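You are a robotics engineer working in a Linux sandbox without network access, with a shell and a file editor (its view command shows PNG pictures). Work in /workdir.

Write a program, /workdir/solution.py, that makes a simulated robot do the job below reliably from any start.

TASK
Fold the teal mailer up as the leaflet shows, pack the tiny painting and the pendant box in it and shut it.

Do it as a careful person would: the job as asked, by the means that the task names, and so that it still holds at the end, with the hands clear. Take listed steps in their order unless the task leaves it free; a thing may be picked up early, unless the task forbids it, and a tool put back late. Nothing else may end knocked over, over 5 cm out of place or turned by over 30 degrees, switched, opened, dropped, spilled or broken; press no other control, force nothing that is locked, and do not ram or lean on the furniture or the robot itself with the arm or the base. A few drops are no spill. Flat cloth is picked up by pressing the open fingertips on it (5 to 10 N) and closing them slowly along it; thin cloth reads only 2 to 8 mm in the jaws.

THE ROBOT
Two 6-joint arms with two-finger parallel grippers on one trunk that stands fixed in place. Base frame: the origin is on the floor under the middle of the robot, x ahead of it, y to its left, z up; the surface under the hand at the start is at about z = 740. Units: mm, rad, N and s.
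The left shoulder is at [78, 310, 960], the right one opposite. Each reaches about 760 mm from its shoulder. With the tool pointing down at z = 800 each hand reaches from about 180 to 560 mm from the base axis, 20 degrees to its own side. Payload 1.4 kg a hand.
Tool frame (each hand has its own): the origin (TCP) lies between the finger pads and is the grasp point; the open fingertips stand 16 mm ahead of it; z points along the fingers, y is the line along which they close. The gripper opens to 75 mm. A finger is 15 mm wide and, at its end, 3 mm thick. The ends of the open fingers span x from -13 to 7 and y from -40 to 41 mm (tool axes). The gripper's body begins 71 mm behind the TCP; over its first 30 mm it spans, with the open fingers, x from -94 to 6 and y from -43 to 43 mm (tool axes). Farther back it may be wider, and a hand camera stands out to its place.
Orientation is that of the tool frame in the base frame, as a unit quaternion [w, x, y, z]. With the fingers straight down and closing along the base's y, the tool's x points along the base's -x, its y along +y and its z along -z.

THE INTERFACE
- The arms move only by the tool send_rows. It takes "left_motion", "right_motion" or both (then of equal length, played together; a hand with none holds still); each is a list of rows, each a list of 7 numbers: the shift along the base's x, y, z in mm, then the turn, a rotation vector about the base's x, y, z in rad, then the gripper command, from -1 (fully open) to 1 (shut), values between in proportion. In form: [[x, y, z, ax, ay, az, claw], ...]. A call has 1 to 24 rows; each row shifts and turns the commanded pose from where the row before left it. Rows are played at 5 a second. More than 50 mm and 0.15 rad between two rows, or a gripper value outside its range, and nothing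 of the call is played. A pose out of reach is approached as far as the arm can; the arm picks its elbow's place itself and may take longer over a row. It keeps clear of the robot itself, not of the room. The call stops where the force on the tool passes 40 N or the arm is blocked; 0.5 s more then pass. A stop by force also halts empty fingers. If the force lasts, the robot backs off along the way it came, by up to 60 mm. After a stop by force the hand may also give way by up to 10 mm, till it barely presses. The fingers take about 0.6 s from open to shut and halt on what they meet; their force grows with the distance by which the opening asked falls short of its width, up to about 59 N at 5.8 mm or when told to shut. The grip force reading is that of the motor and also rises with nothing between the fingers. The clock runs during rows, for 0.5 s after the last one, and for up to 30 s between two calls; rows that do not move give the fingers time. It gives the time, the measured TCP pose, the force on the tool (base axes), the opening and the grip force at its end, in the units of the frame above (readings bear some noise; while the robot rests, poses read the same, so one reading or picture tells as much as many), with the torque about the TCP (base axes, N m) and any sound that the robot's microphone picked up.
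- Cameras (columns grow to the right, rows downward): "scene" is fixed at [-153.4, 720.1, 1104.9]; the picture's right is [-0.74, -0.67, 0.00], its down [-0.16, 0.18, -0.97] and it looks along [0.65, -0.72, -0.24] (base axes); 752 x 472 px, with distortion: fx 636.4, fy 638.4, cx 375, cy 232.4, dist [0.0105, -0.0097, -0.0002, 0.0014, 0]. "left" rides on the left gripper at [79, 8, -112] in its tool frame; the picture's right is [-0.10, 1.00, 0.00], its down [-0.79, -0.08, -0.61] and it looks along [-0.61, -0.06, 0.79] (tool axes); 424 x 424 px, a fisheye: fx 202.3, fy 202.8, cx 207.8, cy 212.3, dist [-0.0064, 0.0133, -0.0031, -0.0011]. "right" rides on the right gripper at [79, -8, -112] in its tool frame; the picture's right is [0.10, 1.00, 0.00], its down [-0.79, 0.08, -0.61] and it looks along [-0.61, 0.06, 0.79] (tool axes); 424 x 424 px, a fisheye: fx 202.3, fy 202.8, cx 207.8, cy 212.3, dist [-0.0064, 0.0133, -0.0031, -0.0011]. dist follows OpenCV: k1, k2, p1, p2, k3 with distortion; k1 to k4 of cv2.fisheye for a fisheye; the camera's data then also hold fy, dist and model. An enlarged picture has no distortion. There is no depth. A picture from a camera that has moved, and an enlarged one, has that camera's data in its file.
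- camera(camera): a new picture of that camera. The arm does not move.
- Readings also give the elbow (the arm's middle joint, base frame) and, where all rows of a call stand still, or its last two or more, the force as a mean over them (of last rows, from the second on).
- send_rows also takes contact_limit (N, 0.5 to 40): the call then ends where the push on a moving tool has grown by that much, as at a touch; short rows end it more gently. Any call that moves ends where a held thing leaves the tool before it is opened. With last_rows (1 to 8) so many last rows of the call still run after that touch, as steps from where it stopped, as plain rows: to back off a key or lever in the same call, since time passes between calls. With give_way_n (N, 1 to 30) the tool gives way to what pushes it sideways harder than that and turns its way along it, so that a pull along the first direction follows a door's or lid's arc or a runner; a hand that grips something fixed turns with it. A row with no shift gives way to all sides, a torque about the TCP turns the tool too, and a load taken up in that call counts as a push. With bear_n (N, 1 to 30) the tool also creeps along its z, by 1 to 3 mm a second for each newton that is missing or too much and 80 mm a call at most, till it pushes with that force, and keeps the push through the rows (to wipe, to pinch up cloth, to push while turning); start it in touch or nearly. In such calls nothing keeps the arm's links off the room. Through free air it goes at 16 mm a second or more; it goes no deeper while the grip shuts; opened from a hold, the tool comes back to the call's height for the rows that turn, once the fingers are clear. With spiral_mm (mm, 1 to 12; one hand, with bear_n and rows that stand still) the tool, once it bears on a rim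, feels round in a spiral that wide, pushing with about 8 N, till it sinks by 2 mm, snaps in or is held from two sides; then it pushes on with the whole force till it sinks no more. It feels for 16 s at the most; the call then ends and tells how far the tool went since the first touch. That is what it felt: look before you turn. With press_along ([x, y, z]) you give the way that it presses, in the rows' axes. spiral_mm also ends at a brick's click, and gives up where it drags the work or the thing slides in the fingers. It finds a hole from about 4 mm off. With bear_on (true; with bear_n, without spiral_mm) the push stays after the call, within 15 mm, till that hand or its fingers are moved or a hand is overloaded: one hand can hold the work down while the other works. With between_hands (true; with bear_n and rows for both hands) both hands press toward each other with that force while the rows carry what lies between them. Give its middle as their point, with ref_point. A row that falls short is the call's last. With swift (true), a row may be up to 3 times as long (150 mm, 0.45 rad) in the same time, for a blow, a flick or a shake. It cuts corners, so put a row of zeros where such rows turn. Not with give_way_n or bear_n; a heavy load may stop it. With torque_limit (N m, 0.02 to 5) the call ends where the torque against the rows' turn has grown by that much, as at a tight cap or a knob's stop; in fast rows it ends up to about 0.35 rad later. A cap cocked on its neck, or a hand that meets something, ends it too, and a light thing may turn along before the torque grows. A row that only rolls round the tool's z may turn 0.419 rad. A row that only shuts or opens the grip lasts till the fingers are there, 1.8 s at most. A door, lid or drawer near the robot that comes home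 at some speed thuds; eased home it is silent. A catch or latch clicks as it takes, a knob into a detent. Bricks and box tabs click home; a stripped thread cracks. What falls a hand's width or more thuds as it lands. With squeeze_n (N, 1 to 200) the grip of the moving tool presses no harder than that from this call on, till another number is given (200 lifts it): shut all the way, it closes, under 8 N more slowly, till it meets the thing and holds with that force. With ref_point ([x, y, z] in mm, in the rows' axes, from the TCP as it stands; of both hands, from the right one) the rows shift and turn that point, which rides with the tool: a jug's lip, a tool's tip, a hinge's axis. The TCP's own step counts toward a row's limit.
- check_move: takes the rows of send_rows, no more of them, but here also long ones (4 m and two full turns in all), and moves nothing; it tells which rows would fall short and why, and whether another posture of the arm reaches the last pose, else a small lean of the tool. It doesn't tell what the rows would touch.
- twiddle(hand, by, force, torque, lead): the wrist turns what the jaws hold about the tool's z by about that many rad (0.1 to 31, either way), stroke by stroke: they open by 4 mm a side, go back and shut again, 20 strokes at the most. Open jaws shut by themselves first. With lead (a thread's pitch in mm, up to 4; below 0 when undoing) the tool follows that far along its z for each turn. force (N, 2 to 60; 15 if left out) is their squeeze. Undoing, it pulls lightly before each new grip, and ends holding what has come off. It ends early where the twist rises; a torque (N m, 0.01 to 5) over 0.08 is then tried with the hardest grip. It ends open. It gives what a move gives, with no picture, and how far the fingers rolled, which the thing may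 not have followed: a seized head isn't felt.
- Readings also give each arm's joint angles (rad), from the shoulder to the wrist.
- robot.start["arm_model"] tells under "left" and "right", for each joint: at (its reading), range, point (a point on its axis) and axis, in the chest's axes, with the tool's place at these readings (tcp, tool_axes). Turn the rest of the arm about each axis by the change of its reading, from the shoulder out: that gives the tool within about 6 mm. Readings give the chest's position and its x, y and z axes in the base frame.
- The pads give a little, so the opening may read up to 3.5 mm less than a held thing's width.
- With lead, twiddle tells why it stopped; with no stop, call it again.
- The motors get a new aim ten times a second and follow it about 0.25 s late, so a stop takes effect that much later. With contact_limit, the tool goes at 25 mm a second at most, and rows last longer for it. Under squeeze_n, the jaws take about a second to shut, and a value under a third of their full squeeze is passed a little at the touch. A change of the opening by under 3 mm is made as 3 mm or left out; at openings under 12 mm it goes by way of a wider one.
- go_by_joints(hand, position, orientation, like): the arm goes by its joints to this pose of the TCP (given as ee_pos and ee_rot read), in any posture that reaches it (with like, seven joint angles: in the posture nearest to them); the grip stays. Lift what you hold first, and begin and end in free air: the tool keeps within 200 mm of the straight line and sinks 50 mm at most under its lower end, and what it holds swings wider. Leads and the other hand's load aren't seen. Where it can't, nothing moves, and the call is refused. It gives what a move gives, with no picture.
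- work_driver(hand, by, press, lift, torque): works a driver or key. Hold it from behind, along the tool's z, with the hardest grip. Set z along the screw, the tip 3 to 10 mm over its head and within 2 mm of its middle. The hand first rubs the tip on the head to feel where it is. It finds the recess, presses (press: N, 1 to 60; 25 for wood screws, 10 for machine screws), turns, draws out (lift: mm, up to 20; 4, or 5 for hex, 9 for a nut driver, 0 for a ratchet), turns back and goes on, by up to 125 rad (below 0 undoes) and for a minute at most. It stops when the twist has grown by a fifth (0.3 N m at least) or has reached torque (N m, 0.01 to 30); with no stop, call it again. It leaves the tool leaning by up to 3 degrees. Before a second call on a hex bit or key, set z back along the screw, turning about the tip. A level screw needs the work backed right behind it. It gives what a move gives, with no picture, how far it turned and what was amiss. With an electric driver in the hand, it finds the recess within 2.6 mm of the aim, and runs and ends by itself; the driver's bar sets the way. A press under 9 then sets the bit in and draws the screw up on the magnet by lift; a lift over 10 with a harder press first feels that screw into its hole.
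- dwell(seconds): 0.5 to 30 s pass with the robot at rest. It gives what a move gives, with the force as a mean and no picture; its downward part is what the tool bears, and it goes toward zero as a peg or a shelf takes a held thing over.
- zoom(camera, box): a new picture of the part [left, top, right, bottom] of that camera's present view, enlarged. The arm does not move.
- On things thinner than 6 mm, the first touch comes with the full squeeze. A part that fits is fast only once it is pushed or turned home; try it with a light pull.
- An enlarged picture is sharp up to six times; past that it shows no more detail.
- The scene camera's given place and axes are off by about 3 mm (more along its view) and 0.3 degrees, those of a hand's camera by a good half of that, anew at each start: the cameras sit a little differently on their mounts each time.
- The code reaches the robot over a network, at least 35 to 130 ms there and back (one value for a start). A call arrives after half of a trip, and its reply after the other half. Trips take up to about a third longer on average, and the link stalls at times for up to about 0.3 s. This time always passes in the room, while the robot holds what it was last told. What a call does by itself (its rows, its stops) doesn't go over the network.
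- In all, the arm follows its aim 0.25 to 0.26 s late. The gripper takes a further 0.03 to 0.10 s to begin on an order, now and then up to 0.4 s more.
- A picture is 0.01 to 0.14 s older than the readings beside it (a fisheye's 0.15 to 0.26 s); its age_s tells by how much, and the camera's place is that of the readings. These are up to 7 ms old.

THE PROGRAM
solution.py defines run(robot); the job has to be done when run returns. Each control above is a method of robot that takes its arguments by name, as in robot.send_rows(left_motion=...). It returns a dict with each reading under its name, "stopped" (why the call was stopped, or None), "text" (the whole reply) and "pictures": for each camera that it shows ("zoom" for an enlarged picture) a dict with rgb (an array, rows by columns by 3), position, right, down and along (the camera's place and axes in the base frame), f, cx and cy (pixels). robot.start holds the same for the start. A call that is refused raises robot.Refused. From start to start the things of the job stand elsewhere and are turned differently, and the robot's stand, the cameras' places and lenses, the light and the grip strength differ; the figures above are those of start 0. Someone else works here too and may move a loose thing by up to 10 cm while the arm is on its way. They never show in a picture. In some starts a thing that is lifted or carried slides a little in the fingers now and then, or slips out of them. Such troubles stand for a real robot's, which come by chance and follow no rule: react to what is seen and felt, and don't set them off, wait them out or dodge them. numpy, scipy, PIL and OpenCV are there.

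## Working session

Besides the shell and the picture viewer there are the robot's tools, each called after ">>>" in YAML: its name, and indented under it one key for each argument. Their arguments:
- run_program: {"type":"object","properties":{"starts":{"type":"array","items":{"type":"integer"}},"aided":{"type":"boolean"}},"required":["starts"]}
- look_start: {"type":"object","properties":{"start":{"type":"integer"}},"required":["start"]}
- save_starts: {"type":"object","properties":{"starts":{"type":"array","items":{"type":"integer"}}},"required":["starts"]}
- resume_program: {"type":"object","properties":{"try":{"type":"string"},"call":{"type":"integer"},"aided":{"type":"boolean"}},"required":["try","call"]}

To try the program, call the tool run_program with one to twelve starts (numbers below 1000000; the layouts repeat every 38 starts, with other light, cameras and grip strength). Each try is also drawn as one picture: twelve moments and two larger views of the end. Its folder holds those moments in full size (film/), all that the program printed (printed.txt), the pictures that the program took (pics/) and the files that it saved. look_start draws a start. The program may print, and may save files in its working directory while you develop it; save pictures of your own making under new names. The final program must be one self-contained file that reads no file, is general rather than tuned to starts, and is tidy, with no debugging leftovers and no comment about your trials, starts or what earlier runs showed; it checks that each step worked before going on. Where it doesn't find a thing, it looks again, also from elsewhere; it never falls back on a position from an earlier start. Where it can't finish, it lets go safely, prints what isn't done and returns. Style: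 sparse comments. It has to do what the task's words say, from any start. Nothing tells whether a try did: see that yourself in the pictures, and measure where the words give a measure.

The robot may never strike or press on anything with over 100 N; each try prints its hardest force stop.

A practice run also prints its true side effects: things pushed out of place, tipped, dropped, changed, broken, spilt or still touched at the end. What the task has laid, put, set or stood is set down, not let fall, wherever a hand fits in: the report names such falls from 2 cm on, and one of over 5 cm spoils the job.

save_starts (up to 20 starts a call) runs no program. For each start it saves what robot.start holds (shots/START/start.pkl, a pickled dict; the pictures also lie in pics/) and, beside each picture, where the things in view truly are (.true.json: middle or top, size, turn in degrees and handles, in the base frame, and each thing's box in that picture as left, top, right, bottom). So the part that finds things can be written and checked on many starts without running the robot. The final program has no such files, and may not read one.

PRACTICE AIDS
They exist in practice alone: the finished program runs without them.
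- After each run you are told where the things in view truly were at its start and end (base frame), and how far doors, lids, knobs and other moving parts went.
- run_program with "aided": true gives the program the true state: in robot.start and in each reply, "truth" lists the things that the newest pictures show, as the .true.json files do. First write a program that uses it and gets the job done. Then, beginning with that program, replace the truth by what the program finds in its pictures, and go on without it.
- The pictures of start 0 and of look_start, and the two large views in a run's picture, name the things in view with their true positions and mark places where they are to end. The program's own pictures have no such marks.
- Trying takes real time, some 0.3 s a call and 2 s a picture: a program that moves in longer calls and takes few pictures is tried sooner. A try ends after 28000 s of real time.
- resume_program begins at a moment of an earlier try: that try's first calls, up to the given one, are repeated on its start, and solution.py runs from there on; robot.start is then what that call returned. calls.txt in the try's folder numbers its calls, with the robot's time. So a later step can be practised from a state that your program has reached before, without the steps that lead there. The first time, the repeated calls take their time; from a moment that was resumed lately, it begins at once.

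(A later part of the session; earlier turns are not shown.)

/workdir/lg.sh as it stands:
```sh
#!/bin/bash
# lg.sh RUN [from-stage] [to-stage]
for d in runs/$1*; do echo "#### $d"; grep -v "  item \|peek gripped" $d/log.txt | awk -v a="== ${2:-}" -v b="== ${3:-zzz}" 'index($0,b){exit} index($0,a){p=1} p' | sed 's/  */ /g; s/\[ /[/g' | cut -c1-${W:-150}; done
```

>>> run_program:
  starts: [56,57,58,59,60,61,62,63,64,65]
  aided: true

```text
start 56: the program ran to its end; ended at 928 s after 665 calls; force stops 0; side effects: none; picture: runs/077_start56/film.png
truly, at the start (base frame, mm): teal mailer middle [389.0, 40.0, 741.0], turned 30.0 degrees; tiny painting middle [535.0, 243.0, 748.0], turned 178.0 degrees; teal mailer inside top [387.0, 43.0, 743.0], turned 30.0 degrees; pendant box middle [477.0, -192.0, 749.0], turned 113.0 degrees; teal mailer tuck flap middle [268.0, 251.0, 741.0], turned to -0.0 degrees (shut 90.0, open 0.0); teal mailer right lid wing middle [392.0, 233.0, 741.0], turned to 0.0 degrees (shut 90.0, open 0.0); teal mailer lid middle [307.0, 184.0, 741.0], turned to -0.0 degrees (shut 90.0, open 0.0)
truly, at the end (base frame, mm): teal mailer middle [433.0, 6.0, 741.0], turned -95.0 degrees; teal mailer left wall top middle [441.0, 91.0, 801.0], turned to 87.0 degrees (shut 90.0, open 0.0); teal mailer right wall top middle [425.0, -78.0, 801.0], turned to 88.8 degrees (shut 90.0, open 0.0); teal mailer left outer wall middle [441.0, 95.0, 771.0], turned to 89.5 degrees (shut 90.0, open 0.0); teal mailer right outer wall middle [425.0, -82.0, 771.0], turned to 89.6 degrees (shut 90.0, open 0.0); teal mailer left inner wall middle [440.0, 88.0, 772.0], turned to 92.3 degrees (shut 90.0, open 0.0); teal mailer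 right inner wall middle [426.0, -75.0, 772.0], turned to 91.1 degrees (shut 90.0, open 0.0); teal mailer lid middle [434.0, 6.0, 798.0], turned to 91.5 degrees (shut 90.0, open 0.0); teal mailer front wall middle [379.0, 11.0, 771.0], turned to 89.3 degrees (shut 90.0, open 0.0); teal mailer tuck flap middle [382.0, 11.0, 770.0], turned to 88.1 degrees (shut 90.0, open 0.0); teal mailer back wall middle [486.0, 2.0, 771.0], turned to 91.0 degrees (shut 90.0, open 0.0)
truly, parts that move: teal mailer tuck flap turns from 90 (shut) to 0 (open) degrees: -0 at the start, -2.1 to 121.1 on the way, 88.1 at the end; teal mailer right lid wing turns from 90 (shut) to 0 (open) degrees: 0 at the start, 0 to 103.6 on the way, 88.3 at the end; teal mailer lid turns from 90 (shut) to 0 (open) degrees: -0 at the start, -26.8 to 91.5 on the way, 91.5 at the end; teal mailer right back ear turns from 90 (shut) to 0 (open) degrees: 0 at the start, -7.2 to 139.7 on the way, 89.5 at the end; teal mailer back wall turns from 90 (shut) to 0 (open) degrees: -0 at the start, -0 to 138.3 on the way, 91 at the end; teal mailer left front ear turns from 90 (shut) to 0 (open) degrees: -0 at the start, -6.4 to 141 on the way, 89.5 at the end; teal mailer left lid wing turns from 90 (shut) to 0 (open) degrees: 0 at the start, -0.5 to 103.4 on the way, 89 at the end; teal mailer right outer wall turns from 90 (shut) to 0 (open) degrees: -0 at the start, -0 to 90.4 on the way, 89.6 at the end

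start 57: the program ran to its end; ended at 965 s after 675 calls; force stops 0; side effects: none; picture: runs/077_start57/film.png
truly, at the start (base frame, mm): teal mailer middle [461.0, 52.0, 741.0], turned -104.0 degrees; tiny painting middle [654.0, 208.0, 748.0], turned 37.0 degrees; teal mailer inside top [465.0, 51.0, 743.0], turned -104.0 degrees; pendant box middle [522.0, -429.0, 749.0], turned -135.0 degrees; teal mailer right inner wall middle [416.0, -125.0, 741.0], turned to 0.0 degrees (shut 90.0, open 0.0); teal mailer right front ear middle [355.0, -33.0, 741.0], turned to -0.0 degrees (shut 90.0, open 0.0); teal mailer right wall top middle [424.0, -94.0, 741.0], turned to 0.0 degrees (shut 90.0, open 0.0); teal mailer right outer wall middle [432.0, -62.0, 741.0], turned to -0.0 degrees (shut 90.0, open 0.0); teal mailer right back ear middle [514.0, -73.0, 741.0], turned to 0.0 degrees (shut 90.0, open 0.0); teal mailer front wall middle [381.0, 73.0, 741.0], turned to 0.0 degrees (shut 90.0, open 0.0); teal mailer left inner wall middle [507.0, 230.0, 741.0], turned to 0.0 degrees (shut 90.0, open 0.0); teal mailer right lid wing middle [598.0, -84.0, 741.0], turned to 0.0 degrees (shut 90.0, open 0.0); teal mailer back wall middle [542.0, 32.0, 741.0], turned to -0.0 degrees (shut 90.0, open 0.0); teal mailer left front ear middle [409.0, 178.0, 741.0], turned to -0.0 degrees (shut 90.0, open 0.0); teal mailer left wall top middle [499.0, 198.0, 741.0], turned to 0.0 degrees (shut 90.0, open 0.0); teal mailer left outer wall middle [491.0, 167.0, 741.0], turned to -0.0 degrees (shut 90.0, open 0.0)
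truly, at the end (base frame, mm): teal mailer middle [432.0, -13.0, 741.0], turned -93.0 degrees; tiny painting middle [426.0, 20.0, 751.0], turned -2.0 degrees; teal mailer inside top [436.0, -13.0, 743.0], turned -93.0 degrees; pendant box middle [426.0, -46.0, 752.0], turned 176.0 degrees; teal mailer right lid wing middle [445.0, -101.0, 844.0], turned to 60.0 degrees (shut 90.0, open 0.0); teal mailer right wall top middle [427.0, -98.0, 800.0], turned to 93.9 degrees (shut 90.0, open 0.0); teal mailer left wall top middle [438.0, 72.0, 800.0], turned to 93.8 degrees (shut 90.0, open 0.0); teal mailer left lid wing middle [455.0, 74.0, 844.0], turned to 60.7 degrees (shut 90.0, open 0.0); teal mailer left outer wall middle [438.0, 76.0, 771.0], turned to 89.5 degrees (shut 90.0, open 0.0); teal mailer right outer wall middle [427.0, -101.0, 771.0], turned to 89.5 degrees (shut 90.0, open 0.0); teal mailer right inner wall middle [428.0, -94.0, 771.0], turned to 85.4 degrees (shut 90.0, open 0.0); teal mailer left inner wall middle [437.0, 69.0, 771.0], turned to 85.5 degrees (shut 90.0, open 0.0); teal mailer tuck flap middle [424.0, -12.0, 897.0], turned to 75.6 degrees (shut 90.0, open 0.0); teal mailer front wall middle [378.0, -9.0, 771.0], turned to 89.5 degrees (shut 90.0, open 0.0); teal mailer lid middle [468.0, -15.0, 850.0], turned to 19.1 degrees (shut 90.0, open 0.0); teal mailer back wall middle [486.0, -16.0, 771.0], turned to 90.7 degrees (shut 90.0, open 0.0)
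truly, parts that move: teal mailer right inner wall turns from 90 (shut) to 0 (open) degrees: 0 at the start, 0 to 104.1 on the way, 85.4 at the end; teal mailer right front ear turns from 90 (shut) to 0 (open) degrees: -0 at the start, -5.1 to 140.8 on the way, 89.5 at the end; teal mailer right wall top turns from 90 (shut) to 0 (open) degrees: 0 at the start, 0 to 99.4 on the way, 93.9 at the end; teal mailer right outer wall turns from 90 (shut) to 0 (open) degrees: -0 at the start, -0 to 90.4 on the way, 89.5 at the end; teal mailer right back ear turns from 90 (shut) to 0 (open) degrees: 0 at the start, -5.2 to 138.6 on the way, 89.5 at the end; teal mailer front wall turns from 90 (shut) to 0 (open) degrees: 0 at the start, 0 to 137.2 on the way, 89.5 at the end; teal mailer left inner wall turns from 90 (shut) to 0 (open) degrees: 0 at the start, 0 to 109.2 on the way, 85.5 at the end; teal mailer right lid wing turns from 90 (shut) to 0 (open) degrees: 0 at the start, 0 to 102.4 on the way, 60 at the end
Trouble with shutting the lid: the tuck missed the inside of the front wall.
Trouble with shutting the lid: the wings did not go in.

start 58: the program ran to its end; ended at 936 s after 627 calls; force stops 0; side effects: none; picture: runs/077_start58/film.png
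truly, at the start (base frame, mm): teal mailer middle [387.0, 27.0, 741.0], turned -67.0 degrees; tiny painting middle [432.0, 270.0, 748.0], turned -173.0 degrees; teal mailer inside top [391.0, 28.0, 743.0], turned -67.0 degrees; pendant box middle [278.0, -373.0, 749.0], turned -75.0 degrees; teal mailer right front ear middle [354.0, -106.0, 741.0], turned to -0.0 degrees (shut 90.0, open 0.0); teal mailer right wall top middle [446.0, -112.0, 741.0], turned to 0.0 degrees (shut 90.0, open 0.0); teal mailer right outer wall middle [433.0, -82.0, 741.0], turned to -0.0 degrees (shut 90.0, open 0.0); teal mailer front wall middle [311.0, -6.0, 741.0], turned to 0.0 degrees (shut 90.0, open 0.0); teal mailer right inner wall middle [458.0, -142.0, 741.0], turned to 0.0 degrees (shut 90.0, open 0.0); teal mailer right back ear middle [505.0, -42.0, 741.0], turned to 0.0 degrees (shut 90.0, open 0.0); teal mailer left inner wall middle [316.0, 195.0, 741.0], turned to 0.0 degrees (shut 90.0, open 0.0); teal mailer left front ear middle [269.0, 95.0, 741.0], turned to -0.0 degrees (shut 90.0, open 0.0); teal mailer back wall middle [464.0, 59.0, 741.0], turned to -0.0 degrees (shut 90.0, open 0.0); teal mailer left wall top middle [328.0, 165.0, 741.0], turned to 0.0 degrees (shut 90.0, open 0.0); teal mailer left outer wall middle [341.0, 135.0, 741.0], turned to -0.0 degrees (shut 90.0, open 0.0); teal mailer right lid wing middle [578.0, 0.0, 741.0], turned to 0.0 degrees (shut 90.0, open 0.0)
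truly, at the end (base frame, mm): teal mailer middle [453.0, 12.0, 741.0], turned -94.0 degrees; teal mailer left wall top middle [459.0, 97.0, 801.0], turned to 88.8 degrees (shut 90.0, open 0.0); teal mailer left outer wall middle [459.0, 100.0, 771.0], turned to 89.5 degrees (shut 90.0, open 0.0); teal mailer right wall top middle [446.0, -73.0, 801.0], turned to 88.7 degrees (shut 90.0, open 0.0); teal mailer left inner wall middle [459.0, 93.0, 772.0], turned to 90.5 degrees (shut 90.0, open 0.0); teal mailer right outer wall middle [446.0, -77.0, 771.0], turned to 89.5 degrees (shut 90.0, open 0.0); teal mailer right inner wall middle [447.0, -69.0, 772.0], turned to 90.6 degrees (shut 90.0, open 0.0); teal mailer lid middle [453.0, 12.0, 798.0], turned to 91.5 degrees (shut 90.0, open 0.0); teal mailer front wall middle [398.0, 16.0, 771.0], turned to 89.3 degrees (shut 90.0, open 0.0); teal mailer tuck flap middle [401.0, 16.0, 770.0], turned to 88.1 degrees (shut 90.0, open 0.0); teal mailer back wall middle [506.0, 8.0, 771.0], turned to 91.0 degrees (shut 90.0, open 0.0); leaflet middle [732.0, -117.0, 873.0], turned -97.0 degrees
truly, parts that move: teal mailer right front ear turns from 90 (shut) to 0 (open) degrees: -0 at the start, -2.4 to 140.7 on the way, 89.5 at the end; teal mailer right wall top turns from 90 (shut) to 0 (open) degrees: 0 at the start, 0 to 99.1 on the way, 88.7 at the end; teal mailer right outer wall turns from 90 (shut) to 0 (open) degrees: -0 at the start, -0 to 90.4 on the way, 89.5 at the end; teal mailer front wall turns from 90 (shut) to 0 (open) degrees: 0 at the start, 0 to 135.7 on the way, 89.3 at the end; teal mailer right inner wall turns from 90 (shut) to 0 (open) degrees: 0 at the start, 0 to 108.3 on the way, 90.6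 at the end; teal mailer right back ear turns from 90 (shut) to 0 (open) degrees: 0 at the start, -6.4 to 137.9 on the way, 89.5 at the end; teal mailer left inner wall turns from 90 (shut) to 0 (open) degrees: 0 at the start, 0 to 106.1 on the way, 90.5 at the end; teal mailer left front ear turns from 90 (shut) to 0 (open) degrees: -0 at the start, -2.4 to 139.7 on the way, 89.5 at the end

start 59: the program ran to its end; ended at 971 s after 718 calls; force stops 0; side effects: none; picture: runs/077_start59/film.png
truly, at the start (base frame, mm): teal mailer middle [432.0, 40.0, 741.0], turned 24.0 degrees; tiny painting middle [463.0, 359.0, 748.0], turned -15.0 degrees; teal mailer inside top [431.0, 44.0, 743.0], turned 24.0 degrees; pendant box middle [443.0, -210.0, 749.0], turned -52.0 degrees; teal mailer left front ear middle [365.0, -78.0, 741.0], turned to -0.0 degrees (shut 90.0, open 0.0); teal mailer left wall top middle [294.0, -20.0, 741.0], turned to -0.0 degrees (shut 90.0, open 0.0); teal mailer left outer wall middle [324.0, -7.0, 741.0], turned to -0.0 degrees (shut 90.0, open 0.0); teal mailer left inner wall middle [264.0, -33.0, 741.0], turned to -0.0 degrees (shut 90.0, open 0.0); teal mailer left back ear middle [300.0, 72.0, 741.0], turned to 0.0 degrees (shut 90.0, open 0.0); teal mailer front wall middle [465.0, -36.0, 741.0], turned to 0.0 degrees (shut 90.0, open 0.0); teal mailer back wall middle [399.0, 117.0, 741.0], turned to -0.0 degrees (shut 90.0, open 0.0); teal mailer left lid wing middle [276.0, 153.0, 741.0], turned to 0.0 degrees (shut 90.0, open 0.0); teal mailer right front ear middle [565.0, 8.0, 741.0], turned to -0.0 degrees (shut 90.0, open 0.0); teal mailer lid middle [366.0, 192.0, 741.0], turned to -0.0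 degrees (shut 90.0, open 0.0); teal mailer right outer wall middle [540.0, 87.0, 741.0], turned to -0.0 degrees (shut 90.0, open 0.0); teal mailer right back ear middle [499.0, 159.0, 741.0], turned to 0.0 degrees (shut 90.0, open 0.0)
truly, at the end (base frame, mm): teal mailer middle [445.0, -8.0, 741.0], turned -94.0 degrees; teal mailer right wall top middle [439.0, -93.0, 801.0], turned to 88.0 degrees (shut 90.0, open 0.0); teal mailer right outer wall middle [438.0, -96.0, 771.0], turned to 89.5 degrees (shut 90.0, open 0.0); teal mailer left wall top middle [451.0, 77.0, 801.0], turned to 87.4 degrees (shut 90.0, open 0.0); teal mailer right inner wall middle [439.0, -89.0, 772.0], turned to 91.3 degrees (shut 90.0, open 0.0); teal mailer left front ear middle [420.0, 80.0, 770.0], turned to 89.5 degrees (shut 90.0, open 0.0); teal mailer left outer wall middle [451.0, 81.0, 771.0], turned to 89.5 degrees (shut 90.0, open 0.0); teal mailer left inner wall middle [450.0, 74.0, 772.0], turned to 91.9 degrees (shut 90.0, open 0.0); teal mailer lid middle [445.0, -8.0, 798.0], turned to 91.5 degrees (shut 90.0, open 0.0); teal mailer front wall middle [390.0, -4.0, 771.0], turned to 89.3 degrees (shut 90.0, open 0.0); teal mailer tuck flap middle [393.0, -4.0, 770.0], turned to 88.1 degrees (shut 90.0, open 0.0); teal mailer back wall middle [498.0, -11.0, 771.0], turned to 91.0 degrees (shut 90.0, open 0.0)
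truly, parts that move: teal mailer left front ear turns from 90 (shut) to 0 (open) degrees: -0 at the start, -6.5 to 142.3 on the way, 89.5 at the end; teal mailer left wall top turns from 90 (shut) to 0 (open) degrees: -0 at the start, -0 to 99.3 on the way, 87.4 at the end; teal mailer left outer wall turns from 90 (shut) to 0 (open) degrees: -0 at the start, -0.1 to 90.4 on the way, 89.5 at the end; teal mailer left inner wall turns from 90 (shut) to 0 (open) degrees: -0 at the start, -0 to 109.1 on the way, 91.9 at the end; teal mailer left back ear turns from 90 (shut) to 0 (open) degrees: 0 at the start, -8.4 to 133.9 on the way, 89.5 at the end; teal mailer front wall turns from 90 (shut) to 0 (open) degrees: 0 at the start, 0 to 138 on the way, 89.3 at the end; teal mailer back wall turns from 90 (shut) to 0 (open) degrees: -0 at the start, -0 to 138.9 on the way, 91 at the end; teal mailer left lid wing turns from 90 (shut) to 0 (open) degrees: 0 at the start, 0 to 101.1 on the way, 88.9 at the end

start 60: the program ran to its end; ended at 1021 s after 744 calls; force stops 0; side effects: none; picture: runs/077_start60/film.png
truly, at the start (base frame, mm): teal mailer middle [448.0, -176.0, 741.0], turned -104.0 degrees; tiny painting middle [596.0, 81.0, 748.0], turned 45.0 degrees; teal mailer inside top [452.0, -177.0, 743.0], turned -104.0 degrees; pendant box middle [490.0, -508.0, 749.0], turned 41.0 degrees; teal mailer right inner wall middle [405.0, -354.0, 741.0], turned to 0.0 degrees (shut 90.0, open 0.0); teal mailer right wall top middle [413.0, -323.0, 741.0], turned to 0.0 degrees (shut 90.0, open 0.0); teal mailer right front ear middle [343.0, -262.0, 741.0], turned to -0.0 degrees (shut 90.0, open 0.0); teal mailer right outer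 wall middle [420.0, -291.0, 741.0], turned to -0.0 degrees (shut 90.0, open 0.0)
truly, at the end (base frame, mm): teal mailer middle [458.0, 8.0, 741.0], turned -88.0 degrees; teal mailer left wall top middle [456.0, 93.0, 801.0], turned to 89.6 degrees (shut 90.0, open 0.0); teal mailer left front ear middle [425.0, 92.0, 770.0], turned to 89.5 degrees (shut 90.0, open 0.0); teal mailer right wall top middle [461.0, -77.0, 801.0], turned to 88.4 degrees (shut 90.0, open 0.0); teal mailer left outer wall middle [456.0, 97.0, 771.0], turned to 89.5 degrees (shut 90.0, open 0.0); teal mailer left inner wall middle [456.0, 89.0, 772.0], turned to 89.7 degrees (shut 90.0, open 0.0); teal mailer right outer wall middle [461.0, -80.0, 771.0], turned to 89.5 degrees (shut 90.0, open 0.0); teal mailer right inner wall middle [460.0, -73.0, 772.0], turned to 90.9 degrees (shut 90.0, open 0.0); teal mailer right lid wing middle [461.0, -69.0, 777.0], turned to 88.9 degrees (shut 90.0, open 0.0); teal mailer lid middle [459.0, 8.0, 798.0], turned to 91.5 degrees (shut 90.0, open 0.0); teal mailer front wall middle [404.0, 7.0, 771.0], turned to 89.3 degrees (shut 90.0, open 0.0); teal mailer tuck flap middle [407.0, 7.0, 770.0], turned to 88.1 degrees (shut 90.0, open 0.0); teal mailer back wall middle [512.0, 10.0, 771.0], turned to 91.0 degrees (shut 90.0, open 0.0)
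truly, parts that move: teal mailer right inner wall turns from 90 (shut) to 0 (open) degrees: 0 at the start, 0 to 111.2 on the way, 90.9 at the end; teal mailer right wall top turns from 90 (shut) to 0 (open) degrees: 0 at the start, 0 to 99.4 on the way, 88.4 at the end; teal mailer right front ear turns from 90 (shut) to 0 (open) degrees: -0 at the start, -4.4 to 143.6 on the way, 89.5 at the end; teal mailer right outer wall turns from 90 (shut) to 0 (open) degrees: -0 at the start, -0.1 to 90.4 on the way, 89.5 at the end; teal mailer right back ear turns from 90 (shut) to 0 (open) degrees: 0 at the start, -2.5 to 136.5 on the way, 89.5 at the end; teal mailer front wall turns from 90 (shut) to 0 (open) degrees: 0 at the start, 0 to 136.9 on the way, 89.3 at the end; teal mailer back wall turns from 90 (shut) to 0 (open) degrees: -0 at the start, -0 to 135.8 on the way, 91 at the end; teal mailer right lid wing turns from 90 (shut) to 0 (open) degrees: 0 at the start, 0 to 101.7 on the way, 88.9 at the end
Trouble with shutting the lid: the tuck missed the inside of the front wall.
Trouble with shutting the lid: it did not come out right.

start 61: the program ran to its end; ended at 1078 s after 789 calls; force stops 0; side effects: none; picture: runs/077_start61/film.png
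truly, at the start (base frame, mm): teal mailer middle [391.0, -23.0, 741.0], turned -72.0 degrees; tiny painting middle [458.0, 227.0, 748.0], turned 13.0 degrees; teal mailer inside top [395.0, -21.0, 743.0], turned -72.0 degrees; pendant box middle [651.0, -365.0, 749.0], turned -50.0 degrees; teal mailer right front ear middle [347.0, -151.0, 741.0], turned to -0.0 degrees (shut 90.0, open 0.0); teal mailer right outer wall middle [428.0, -135.0, 741.0], turned to -0.0 degrees (shut 90.0, open 0.0); teal mailer right wall top middle [438.0, -166.0, 741.0], turned to 0.0 degrees (shut 90.0, open 0.0); teal mailer right inner wall middle [448.0, -197.0, 741.0], turned to 0.0 degrees (shut 90.0, open 0.0); teal mailer front wall middle [312.0, -48.0, 741.0], turned to 0.0 degrees (shut 90.0, open 0.0); teal mailer right back ear middle [503.0, -100.0, 741.0], turned to 0.0 degrees (shut 90.0, open 0.0); teal mailer back wall middle [471.0, 3.0, 741.0], turned to -0.0 degrees (shut 90.0, open 0.0); teal mailer left front ear middle [280.0, 55.0, 741.0], turned to -0.0 degrees (shut 90.0, open 0.0); teal mailer right lid wing middle [580.0, -65.0, 741.0], turned to 0.0 degrees (shut 90.0, open 0.0); teal mailer left outer wall middle [355.0, 90.0, 741.0], turned to -0.0 degrees (shut 90.0, open 0.0); teal mailer lid middle [549.0, 29.0, 741.0], turned to -0.0 degrees (shut 90.0, open 0.0); teal mailer left back ear middle [436.0, 106.0, 741.0], turned to 0.0 degrees (shut 90.0, open 0.0)
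truly, at the end (base frame, mm): teal mailer middle [460.0, 10.0, 741.0], turned -81.0 degrees; teal mailer left wall top middle [447.0, 94.0, 800.0], turned to 93.6 degrees (shut 90.0, open 0.0); teal mailer left outer wall middle [446.0, 97.0, 771.0], turned to 89.5 degrees (shut 90.0, open 0.0); teal mailer left lid wing middle [449.0, 87.0, 777.0], turned to 88.9 degrees (shut 90.0, open 0.0); teal mailer left inner wall middle [447.0, 90.0, 771.0], turned to 85.7 degrees (shut 90.0, open 0.0); teal mailer right wall top middle [474.0, -74.0, 800.0], turned to 93.7 degrees (shut 90.0, open 0.0); teal mailer right front ear middle [444.0, -79.0, 770.0], turned to 89.5 degrees (shut 90.0, open 0.0); teal mailer right outer wall middle [475.0, -77.0, 771.0], turned to 89.5 degrees (shut 90.0, open 0.0); teal mailer right lid wing middle [474.0, -66.0, 777.0], turned to 88.9 degrees (shut 90.0, open 0.0); teal mailer right inner wall middle [473.0, -70.0, 771.0], turned to 85.5 degrees (shut 90.0, open 0.0); teal mailer lid middle [461.0, 10.0, 798.0], turned to 91.5 degrees (shut 90.0, open 0.0); teal mailer front wall middle [407.0, 1.0, 771.0], turned to 89.4 degrees (shut 90.0, open 0.0); teal mailer tuck flap middle [410.0, 2.0, 770.0], turned to 88.1 degrees (shut 90.0, open 0.0); teal mailer back wall middle [513.0, 19.0, 771.0], turned to 91.1 degrees (shut 90.0, open 0.0)
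truly, parts that move: teal mailer right front ear turns from 90 (shut) to 0 (open) degrees: -0 at the start, -4.4 to 138.6 on the way, 89.5 at the end; teal mailer right outer wall turns from 90 (shut) to 0 (open) degrees: -0 at the start, -0 to 90.4 on the way, 89.5 at the end; teal mailer right wall top turns from 90 (shut) to 0 (open) degrees: 0 at the start, 0 to 99.4 on the way, 93.7 at the end; teal mailer right inner wall turns from 90 (shut) to 0 (open) degrees: 0 at the start, 0 to 106.7 on the way, 85.5 at the end; teal mailer front wall turns from 90 (shut) to 0 (open) degrees: 0 at the start, 0 to 136.9 on the way, 89.4 at the end; teal mailer right back ear turns from 90 (shut) to 0 (open) degrees: 0 at the start, -6.5 to 141 on the way, 89.5 at the end; teal mailer back wall turns from 90 (shut) to 0 (open) degrees: -0 at the start, -0 to 137.9 on the way, 91.1 at the end; teal mailer left front ear turns from 90 (shut) to 0 (open) degrees: -0 at the start, -4.4 to 138.4 on the way, 89.5 at the end
Trouble with shutting the lid: the tuck missed the inside of the front wall.
Trouble with shutting the lid: the tuck missed the inside of the front wall.

start 62: the program ran to its end; ended at 126 s after 128 calls; force stops 0; side effects: none; picture: runs/077_start62/film.png
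truly, at the start (base frame, mm): teal mailer middle [290.0, -112.0, 741.0], turned -58.0 degrees; tiny painting middle [222.0, 292.0, 748.0], turned -32.0 degrees; teal mailer inside top [294.0, -109.0, 743.0], turned -58.0 degrees; pendant box middle [319.0, -427.0, 749.0], turned 65.0 degrees; teal mailer right front ear middle [278.0, -247.0, 741.0], turned to -0.0 degrees (shut 90.0, open 0.0); teal mailer right outer wall middle [353.0, -211.0, 741.0], turned to -0.0 degrees (shut 90.0, open 0.0); teal mailer right wall top middle [370.0, -239.0, 741.0], turned to 0.0 degrees (shut 90.0, open 0.0); teal mailer right inner wall middle [388.0, -267.0, 741.0], turned to 0.0 degrees (shut 90.0, open 0.0); teal mailer front wall middle [220.0, -156.0, 741.0], turned to 0.0 degrees (shut 90.0, open 0.0); teal mailer right back ear middle [417.0, -160.0, 741.0], turned to 0.0 degrees (shut 90.0, open 0.0); teal mailer back wall middle [361.0, -67.0, 741.0], turned to -0.0 degrees (shut 90.0, open 0.0); teal mailer right lid wing middle [483.0, -107.0, 741.0], turned to 0.0 degrees (shut 90.0, open 0.0); teal mailer left front ear middle [163.0, -63.0, 741.0], turned to -0.0 degrees (shut 90.0, open 0.0); teal mailer left outer wall middle [227.0, -12.0, 741.0], turned to -0.0 degrees (shut 90.0, open 0.0); teal mailer lid middle [430.0, -23.0, 741.0], turned to -0.0 degrees (shut 90.0, open 0.0); teal mailer left back ear middle [302.0, 24.0, 741.0], turned to 0.0 degrees (shut 90.0, open 0.0)
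truly, at the end (base frame, mm): teal mailer middle [290.0, -112.0, 741.0], turned -58.0 degrees; tiny painting middle [222.0, 292.0, 748.0], turned -32.0 degrees; teal mailer inside top [294.0, -109.0, 743.0], turned -58.0 degrees; pendant box middle [319.0, -427.0, 749.0], turned 65.0 degrees; teal mailer right back ear middle [417.0, -160.0, 741.0], turned to 0.0 degrees (shut 90.0, open 0.0); teal mailer left lid wing middle [378.0, 60.0, 741.0], turned to 0.0 degrees (shut 90.0, open 0.0); teal mailer back wall middle [361.0, -67.0, 741.0], turned to -0.0 degrees (shut 90.0, open 0.0); teal mailer right lid wing middle [483.0, -107.0, 741.0], turned to 0.0 degrees (shut 90.0, open 0.0); teal mailer lid middle [430.0, -23.0, 741.0], turned to -0.0 degrees (shut 90.0, open 0.0); teal mailer right outer wall middle [353.0, -211.0, 741.0], turned to -0.0 degrees (shut 90.0, open 0.0); teal mailer right wall top middle [370.0, -239.0, 741.0], turned to 0.0 degrees (shut 90.0, open 0.0); teal mailer tuck flap middle [496.0, 18.0, 741.0], turned to -0.0 degrees (shut 90.0, open 0.0); teal mailer left back ear middle [302.0, 24.0, 741.0], turned to 0.0 degrees (shut 90.0, open 0.0); teal mailer right inner wall middle [388.0, -267.0, 741.0], turned to 0.0 degrees (shut 90.0, open 0.0); teal mailer right front ear middle [278.0, -247.0, 741.0], turned to -0.0 degrees (shut 90.0, open 0.0); teal mailer front wall middle [220.0, -156.0, 741.0], turned to 0.0 degrees (shut 90.0, open 0.0)
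truly, parts that move: teal mailer right front ear turns from 90 (shut) to 0 (open) degrees: -0 at the start, -0 to -0 on the way, -0 at the end; teal mailer right outer wall turns from 90 (shut) to 0 (open) degrees: -0 at the start, -0 to -0 on the way, -0 at the end; teal mailer right wall top turns from 90 (shut) to 0 (open) degrees: 0 at the start, 0 to 0 on the way, 0 at the end; teal mailer right inner wall turns from 90 (shut) to 0 (open) degrees: 0 at the start, 0 to 0 on the way, 0 at the end; teal mailer front wall turns from 90 (shut) to 0 (open) degrees: 0 at the start, 0 to 0 on the way, 0 at the end; teal mailer right back ear turns from 90 (shut) to 0 (open) degrees: 0 at the start, 0 to 0 on the way, 0 at the end; teal mailer back wall turns from 90 (shut) to 0 (open) degrees: -0 at the start, -0 to -0 on the way, -0 at the end; teal mailer right lid wing turns from 90 (shut) to 0 (open) degrees: 0 at the start, 0 to 0 on the way, 0 at the end
Trouble with setting the goods aside: the painting was not found.
Trouble with setting the goods aside: the painting was not found.

start 63: the program ran to its end; ended at 989 s after 709 calls; force stops 0; side effects: none; picture: runs/077_start63/film.png
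truly, at the start (base frame, mm): teal mailer middle [401.0, -151.0, 741.0], turned -108.0 degrees; tiny painting middle [426.0, 115.0, 748.0], turned -22.0 degrees; teal mailer inside top [405.0, -152.0, 743.0], turned -108.0 degrees; pendant box middle [525.0, -406.0, 749.0], turned 76.0 degrees; teal mailer right inner wall middle [346.0, -325.0, 741.0], turned to 0.0 degrees (shut 90.0, open 0.0); teal mailer right wall top middle [355.0, -294.0, 741.0], turned to 0.0 degrees (shut 90.0, open 0.0); teal mailer right outer wall middle [365.0, -263.0, 741.0], turned to -0.0 degrees (shut 90.0, open 0.0); teal mailer left front ear middle [356.0, -22.0, 741.0], turned to -0.0 degrees (shut 90.0, open 0.0); teal mailer right front ear middle [290.0, -229.0, 741.0], turned to -0.0 degrees (shut 90.0, open 0.0); teal mailer right back ear middle [446.0, -279.0, 741.0], turned to 0.0 degrees (shut 90.0, open 0.0); teal mailer front wall middle [322.0, -125.0, 741.0], turned to 0.0 degrees (shut 90.0, open 0.0); teal mailer left outer wall middle [437.0, -38.0, 741.0], turned to -0.0 degrees (shut 90.0, open 0.0); teal mailer left wall top middle [447.0, -7.0, 741.0], turned to 0.0 degrees (shut 90.0, open 0.0); teal mailer left inner wall middle [456.0, 24.0, 741.0], turned to 0.0 degrees (shut 90.0, open 0.0); teal mailer right lid wing middle [529.0, -295.0, 741.0], turned to 0.0 degrees (shut 90.0, open 0.0); teal mailer back wall middle [481.0, -176.0, 741.0], turned to -0.0 degrees (shut 90.0, open 0.0)
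truly, at the end (base frame, mm): teal mailer middle [445.0, 3.0, 741.0], turned -91.0 degrees; teal mailer left wall top middle [446.0, 88.0, 801.0], turned to 90.4 degrees (shut 90.0, open 0.0); teal mailer right wall top middle [444.0, -82.0, 801.0], turned to 89.4 degrees (shut 90.0, open 0.0); teal mailer left outer wall middle [446.0, 92.0, 771.0], turned to 89.5 degrees (shut 90.0, open 0.0); teal mailer right outer wall middle [444.0, -86.0, 771.0], turned to 89.5 degrees (shut 90.0, open 0.0); teal mailer left lid wing middle [447.0, 80.0, 777.0], turned to 88.9 degrees (shut 90.0, open 0.0); teal mailer left inner wall middle [446.0, 84.0, 771.0], turned to 88.9 degrees (shut 90.0, open 0.0); teal mailer right inner wall middle [444.0, -78.0, 772.0], turned to 89.9 degrees (shut 90.0, open 0.0); teal mailer right lid wing middle [445.0, -74.0, 777.0], turned to 88.9 degrees (shut 90.0, open 0.0); teal mailer lid middle [446.0, 3.0, 798.0], turned to 91.5 degrees (shut 90.0, open 0.0); teal mailer front wall middle [391.0, 4.0, 771.0], turned to 89.3 degrees (shut 90.0, open 0.0); teal mailer tuck flap middle [394.0, 4.0, 770.0], turned to 88.1 degrees (shut 90.0, open 0.0); teal mailer back wall middle [499.0, 2.0, 771.0], turned to 91.1 degrees (shut 90.0, open 0.0)
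truly, parts that move: teal mailer right inner wall turns from 90 (shut) to 0 (open) degrees: 0 at the start, -0.1 to 104.7 on the way, 89.9 at the end; teal mailer right wall top turns from 90 (shut) to 0 (open) degrees: 0 at the start, -0.2 to 99.3 on the way, 89.4 at the end; teal mailer right outer wall turns from 90 (shut) to 0 (open) degrees: -0 at the start, -0 to 90.4 on the way, 89.5 at the end; teal mailer left front ear turns from 90 (shut) to 0 (open) degrees: -0 at the start, -6.7 to 141.7 on the way, 89.5 at the end; teal mailer right front ear turns from 90 (shut) to 0 (open) degrees: -0 at the start, -6.7 to 141.8 on the way, 89.5 at the end; teal mailer right back ear turns from 90 (shut) to 0 (open) degrees: 0 at the start, -5.4 to 140.1 on the way, 89.5 at the end; teal mailer front wall turns from 90 (shut) to 0 (open) degrees: 0 at the start, 0 to 138.1 on the way, 89.3 at the end; teal mailer left outer wall turns from 90 (shut) to 0 (open) degrees: -0 at the start, -0 to 90.4 on the way, 89.5 at the end

start 64: the program ran to its end; ended at 332 s after 240 calls; force stops 0; side effects: none; picture: runs/077_start64/film.png
truly, at the start (base frame, mm): teal mailer middle [323.0, 46.0, 741.0], turned 163.0 degrees; tiny painting middle [373.0, 245.0, 748.0], turned 68.0 degrees; teal mailer inside top [321.0, 42.0, 743.0], turned 163.0 degrees; pendant box middle [440.0, -325.0, 749.0], turned 72.0 degrees; teal mailer front wall middle [347.0, 125.0, 741.0], turned to 0.0 degrees (shut 90.0, open 0.0); teal mailer right front ear middle [243.0, 156.0, 741.0], turned to -0.0 degrees (shut 90.0, open 0.0); teal mailer left front ear middle [451.0, 92.0, 741.0], turned to -0.0 degrees (shut 90.0, open 0.0); teal mailer lid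 middle [273.0, -112.0, 741.0], turned to -0.0 degrees (shut 90.0, open 0.0); teal mailer left lid wing middle [367.0, -142.0, 741.0], turned to 0.0 degrees (shut 90.0, open 0.0); teal mailer tuck flap middle [250.0, -187.0, 741.0], turned to -0.0 degrees (shut 90.0, open 0.0); teal mailer right outer wall middle [210.0, 81.0, 741.0], turned to -0.0 degrees (shut 90.0, open 0.0); teal mailer back wall middle [298.0, -34.0, 741.0], turned to -0.0 degrees (shut 90.0, open 0.0); teal mailer left outer wall middle [435.0, 10.0, 741.0], turned to -0.0 degrees (shut 90.0, open 0.0); teal mailer right wall top middle [178.0, 90.0, 741.0], turned to -0.0 degrees (shut 90.0, open 0.0); teal mailer left back ear middle [402.0, -65.0, 741.0], turned to 0.0 degrees (shut 90.0, open 0.0); teal mailer right lid wing middle [179.0, -84.0, 741.0], turned to 0.0 degrees (shut 90.0, open 0.0)
truly, at the end (base frame, mm): teal mailer middle [373.0, 63.0, 741.0], turned 179.0 degrees; tiny painting middle [518.0, 399.0, 748.0], turned -1.0 degrees; teal mailer inside top [373.0, 59.0, 743.0], turned 179.0 degrees; pendant box middle [514.0, -399.0, 749.0], turned 0.0 degrees; teal mailer right lid wing middle [273.0, -11.0, 851.0], turned to 0.0 degrees (shut 90.0, open 0.0); teal mailer right inner wall middle [190.0, 67.0, 742.0], turned to -0.0 degrees (shut 90.0, open 0.0); teal mailer right back ear middle [263.0, 2.0, 768.0], turned to -1.1 degrees (shut 90.0, open 0.0); teal mailer right wall top middle [222.0, 66.0, 742.0], turned to -0.0 degrees (shut 90.0, open 0.0); teal mailer right front ear middle [266.0, 124.0, 769.0], turned to -1.0 degrees (shut 90.0, open 0.0); teal mailer right outer wall middle [255.0, 65.0, 742.0], turned to 0.0 degrees (shut 90.0, open 0.0); teal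 mailer lid middle [371.0, -13.0, 850.0], turned to 13.5 degrees (shut 90.0, open 0.0); teal mailer tuck flap middle [371.0, -20.0, 928.0], turned to -1.2 degrees (shut 90.0, open 0.0); teal mailer back wall middle [372.0, -1.0, 770.0], turned to 72.3 degrees (shut 90.0, open 0.0); teal mailer front wall middle [374.0, 121.0, 770.0], turned to 81.1 degrees (shut 90.0, open 0.0); teal mailer left front ear middle [483.0, 119.0, 769.0], turned to -1.0 degrees (shut 90.0, open 0.0); teal mailer left lid wing middle [470.0, -16.0, 851.0], turned to 0.0 degrees (shut 90.0, open 0.0)
truly, parts that move: teal mailer front wall turns from 90 (shut) to 0 (open) degrees: 0 at the start, 0 to 137 on the way, 81.1 at the end; teal mailer right front ear turns from 90 (shut) to 0 (open) degrees: -0 at the start, -4.5 to 0.1 on the way, -1 at the end; teal mailer left front ear turns from 90 (shut) to 0 (open) degrees: -0 at the start, -4.5 to 0.1 on the way, -1 at the end; teal mailer lid turns from 90 (shut) to 0 (open) degrees: -0 at the start, -0 to 30.2 on the way, 13.5 at the end; teal mailer left lid wing turns from 90 (shut) to 0 (open) degrees: 0 at the start, 0 to 0 on the way, 0 at the end; teal mailer tuck flap turns from 90 (shut) to 0 (open) degrees: -0 at the start, -2.2 to 6.5 on the way, -1.2 at the end; teal mailer right outer wall turns from 90 (shut) to 0 (open) degrees: -0 at the start, -0 to 0.9 on the way, 0 at the end; teal mailer back wall turns from 90 (shut) to 0 (open) degrees: -0 at the start, -0 to 136.5 on the way, 72.3 at the end
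Trouble with the ears: the robot is in its own way.
Trouble with the ears: the right hand cannot reach.

start 65: the program ran to its end; ended at 1035 s after 754 calls; force stops 0; side effects: none; picture: runs/077_start65/film.png
truly, at the start (base frame, mm): teal mailer middle [550.0, 79.0, 741.0], turned 47.0 degrees; tiny painting middle [580.0, 404.0, 748.0], turned -61.0 degrees; teal mailer inside top [547.0, 82.0, 743.0], turned 47.0 degrees; pendant box middle [597.0, -239.0, 749.0], turned 179.0 degrees; teal mailer tuck flap middle [371.0, 245.0, 741.0], turned to -0.0 degrees (shut 90.0, open 0.0); teal mailer right lid wing middle [495.0, 264.0, 741.0], turned to 0.0 degrees (shut 90.0, open 0.0); teal mailer lid middle [429.0, 192.0, 741.0], turned to -0.0 degrees (shut 90.0, open 0.0)
truly, at the end (base frame, mm): teal mailer middle [529.0, -31.0, 741.0], turned -121.0 degrees; tiny painting middle [545.0, 0.0, 751.0], turned -31.0 degrees; pendant box middle [506.0, -57.0, 752.0], turned 150.0 degrees; teal mailer right wall top middle [485.0, -104.0, 800.0], turned to 91.0 degrees (shut 90.0, open 0.0); teal mailer right lid wing middle [486.0, -96.0, 808.0], turned to 88.2 degrees (shut 90.0, open 0.0); teal mailer right outer wall middle [483.0, -107.0, 771.0], turned to 89.5 degrees (shut 90.0, open 0.0); teal mailer right inner wall middle [487.0, -101.0, 771.0], turned to 88.3 degrees (shut 90.0, open 0.0); teal mailer lid middle [536.0, -35.0, 826.0], turned to 60.2 degrees (shut 90.0, open 0.0); teal mailer tuck flap middle [478.0, 0.0, 839.0], turned to 60.3 degrees (shut 90.0, open 0.0); teal mailer left front ear middle [547.0, 57.0, 769.0], turned to 89.5 degrees (shut 90.0, open 0.0); teal mailer left lid wing middle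 [566.0, 37.0, 808.0], turned to 88.2 degrees (shut 90.0, open 0.0); teal mailer back wall middle [575.0, -59.0, 771.0], turned to 90.2 degrees (shut 90.0, open 0.0); teal mailer left wall top middle [573.0, 42.0, 800.0], turned to 91.4 degrees (shut 90.0, open 0.0); teal mailer front wall middle [483.0, -3.0, 771.0], turned to 90.6 degrees (shut 90.0, open 0.0); teal mailer left outer wall middle [574.0, 45.0, 771.0], turned to 89.5 degrees (shut 90.0, open 0.0); teal mailer left inner wall middle [571.0, 39.0, 771.0], turned to 87.9 degrees (shut 90.0, open 0.0)
truly, parts that move: teal mailer tuck flap turns from 90 (shut) to 0 (open) degrees: -0 at the start, -2 to 107.3 on the way, 60.3 at the end; teal mailer right lid wing turns from 90 (shut) to 0 (open) degrees: 0 at the start, 0 to 102.7 on the way, 88.2 at the end; teal mailer lid turns from 90 (shut) to 0 (open) degrees: -0 at the start, -13.2 to 80.9 on the way, 60.2 at the end; teal mailer left lid wing turns from 90 (shut) to 0 (open) degrees: 0 at the start, -0.2 to 100.8 on the way, 88.2 at the end; teal mailer back wall turns from 90 (shut) to 0 (open) degrees: -0 at the start, -0 to 137.4 on the way, 90.2 at the end; teal mailer right back ear turns from 90 (shut) to 0 (open) degrees: 0 at the start, -5.4 to 137.6 on the way, 89.5 at the end; teal mailer left back ear turns from 90 (shut) to 0 (open) degrees: 0 at the start, -5.4 to 140.5 on the way, 89.5 at the end; teal mailer left inner wall turns from 90 (shut) to 0 (open) degrees: 0 at the start, 0 to 105.8 on the way, 87.9 at the end
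Trouble with shutting the lid: the tuck missed the inside of the front wall.
Trouble with shutting the lid: the tuck missed the inside of the front wall.
```

```bash
cd /workdir
python3 sm.py 077 'shut_lid:(bent|entered|lowered|trouble)' d,lid,tuck; W=140 ./lg.sh 077_start57 shut_lid
```

```text
077_56 618(-1 0 1/48/101) 628(1 -1 -1/48/120) 636(-0 2 1/68/104) 644(-1 1 1/84/95)
077_57 594(-1 -1 -0/36/105) 604(-3 -0 0/26/131) 612(-10 -5 -6/26/126) !the tuck missed the in 617(1 -3 -0/26/126) !the wings did not go i 646(-2 -1 0/36/91) !the wings did not go i 675(-3 -1 0/30/96)
077_58 580(-1 -1 -0/45/103) 590(2 -1 -1/49/117) 598(-0 2 1/67/104) 606(-0 1 0/81/98)
077_59 671(-2 -0 -1/47/104) 681(3 -0 -3/50/116) 689(-1 2 -0/70/105) 697(-2 1 -0/84/95)
077_60 606(-1 -2 1/47/102) 616(2 -2 3/50/116) 624(0 -4 -0/60/104) !the tuck missed the in 629(-0 -4 -0/60/104) 683(-0 -3 -0/52/106) 693(-1 -3 0/52/106) 701(-1 -3 -0/68/106) 709(-1 -2 -0/81/98)
077_61 588(-1 -0 0/39/104) 598(1 -0 -1/31/130) 606(-6 3 3/31/124) !the tuck missed the in 611(1 2 -0/31/124) 665(-2 -0 -0/35/112) 675(-1 0 0/26/126) 683(-9 3 5/26/126) !the tuck missed the in 688(1 1 -1/26/126) 742(-1 0 0/46/111) 752(-2 -0 0/49/111) 760(-0 0 -0/66/107) 768(-1 1 -0/81/97)
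077_62 
077_63 659(-2 -3 0/50/101) 670(1 -1 1/50/119) 678(-3 -5 -1/69/104) 686(-2 -2 -0/84/95)
077_64 
077_65 638(-0 -0 0/41/100) 648(9 -2 -7/61/90) 656(6 -1 -2/81/78) !the tuck missed the in 661(-1 0 0/81/78) 715(5 -0 -2/63/92) 725(13 -4 -5/67/76) 733(9 -5 -7/81/76) !the tuck missed the in 738(-2 1 0/77/68) !the left hand cannot r 754(-2 -0 -0/60/60)
#### runs/077_start57
555 == shut_lid t=833
559 peek forks d[-2 -1 -0] t0 w+=60 lid=14 tuck=81 | R[82 9 131] e[0 -2 -2] w75 L[82 9 133] e[0 -2 0] w75
561 peek forks d[0 -0 -0] t0 w+=97 w-=97 | R[53 6 130] e[0 -5 -3] w75 L[52 7 132] e[-2 -4 -1] w75
563 peek forks d[10 -0 1] t0 w-=100 lid=41 tuck=79 | R[52 -33 106] e[-7 -9 -1] w55 L[52 -32 109] e[-7 -8 3] w54
568 look [437, 3, -88] t0 w+=87 w-=87 lid=38 tuck=82 | err 1.9 0.5 -0.1 
575 look [438, 2, -88] t0 tuck=80 | err 1.1 0.9 0.0 
582 look [440, 3, -89] t0 | err 1.2 0.7 0.1 
589 look [440, 3, -89] t0 | err 0.8 1.1 0.1 
594 peek bent d[-1 -1 -0] t0 lid=36 tuck=105 | R[7 8 121] e[12 -2 -1] w75 L[84 -14 62] e[0 -4 -2] w0
598 look [440, 3, -89] t0 | err 2.1 0.2 -0.1 
604 peek entered d[-3 -0 0] t0 t+=95 i-=86 w+=69 t-=95 w-=75 lid=26 tuck=131 | R[-4 1 109] e[-8 40 29] w44 L[85 -14 62] e[0 -3 -2] w0
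608 look [439, 3, -89] t0 w+=67 | err 0.6 1.9 -0.2 tuck-15
612 peek entered d[-10 -5 -6] t0 w+=61 w-=67 tuck=126 | R[0 -3 101] e[-16 46 43] w46 L[82 -13 62] e[-1 -4 -2] w0
616 look [430, 0, -95] t0 w-=65 | err -1.4 2.7 0.1 w++28 back-3 w-+23 lid+7 tuck-23
TROUBLE the tuck missed the inside of the front wall shut_lid:2031 tuck_in:2008 require:23
617 peek trouble d[1 -3 -0] t0 w+=60 | R[-3 9 101] e[-20 45 43] w46 L[84 -10 62] e[-2 -4 -2] w0
617 trouble the tuck missed the inside of the front wall
631 look [395, -5, -92] t0 w+=58 w-=61 | err 0.8 1.0 0.5 w++30 w-+27
632 == shut_lid t=912
636 peek forks d[3 -1 -1] t0 w+=60 w-=62 lid=24 tuck=76 | R[85 2 126] e[2 -5 -5] w75 L[80 3 127] e[-3 -4 -3] w72
638 peek forks d[7 -3 -2] t0 w+=100 w-=95 lid=25 | R[55 2 125] e[1 -5 -6] w72 L[51 3 127] e[-2 -4 -4] w72
640 peek forks d[15 -3 -2] t0 w+=86 w-=86 lid=36 tuck=91 | R[57 -29 103] e[-2 -5 -3] w55 L[55 -28 104] e[-4 -4 -2] w57
645 look [413, -7, -92] t0 w+=60 w-=61 | err 1.7 0.8 -0.4 w++28 w-+27
TROUBLE the wings did not go in shut_lid:2030 lower_lid:1963 require:23
646 peek trouble d[-2 -1 0] t0 | R[81 -44 100] e[1 -2 -3] w55 L[85 -46 97] e[3 -1 -6] w57
646 trouble the wings did not go in
660 look [413, -7, -92] t0 | err 0.3 1.2 -0.3 w++28
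661 == shut_lid t=949
665 peek forks d[5 -1 -2] t0 w+=62 lid=24 tuck=76 | R[84 0 125] e[2 -8 -6] w75 L[81 6 126] e[-2 -2 -5] w75
667 peek forks d[8 -2 -2] t0 w+=96 w-=94 | R[55 2 125] e[1 -7 -6] w75 L[53 6 127] e[-1 -3 -4] w75
669 peek forks d[15 -2 -2] t0 w+=83 w-=83 lid=30 tuck=96 | R[57 -31 102] e[-2 -7 -4] w54 L[55 -28 104] e[-4 -4 -3] w56
674 look [430, -9, -93] t0 w+=60 w-=61 | err 3.0 1.0 -0.4 w++28 w-+27
TROUBLE the wings did not go in shut_lid:2030 lower_lid:1963 require:23
675 peek trouble d[-3 -1 0] t0 | R[84 -45 98] e[3 -2 -5] w54 L[85 -47 97] e[3 -2 -6] w56
STOPPED 675
```

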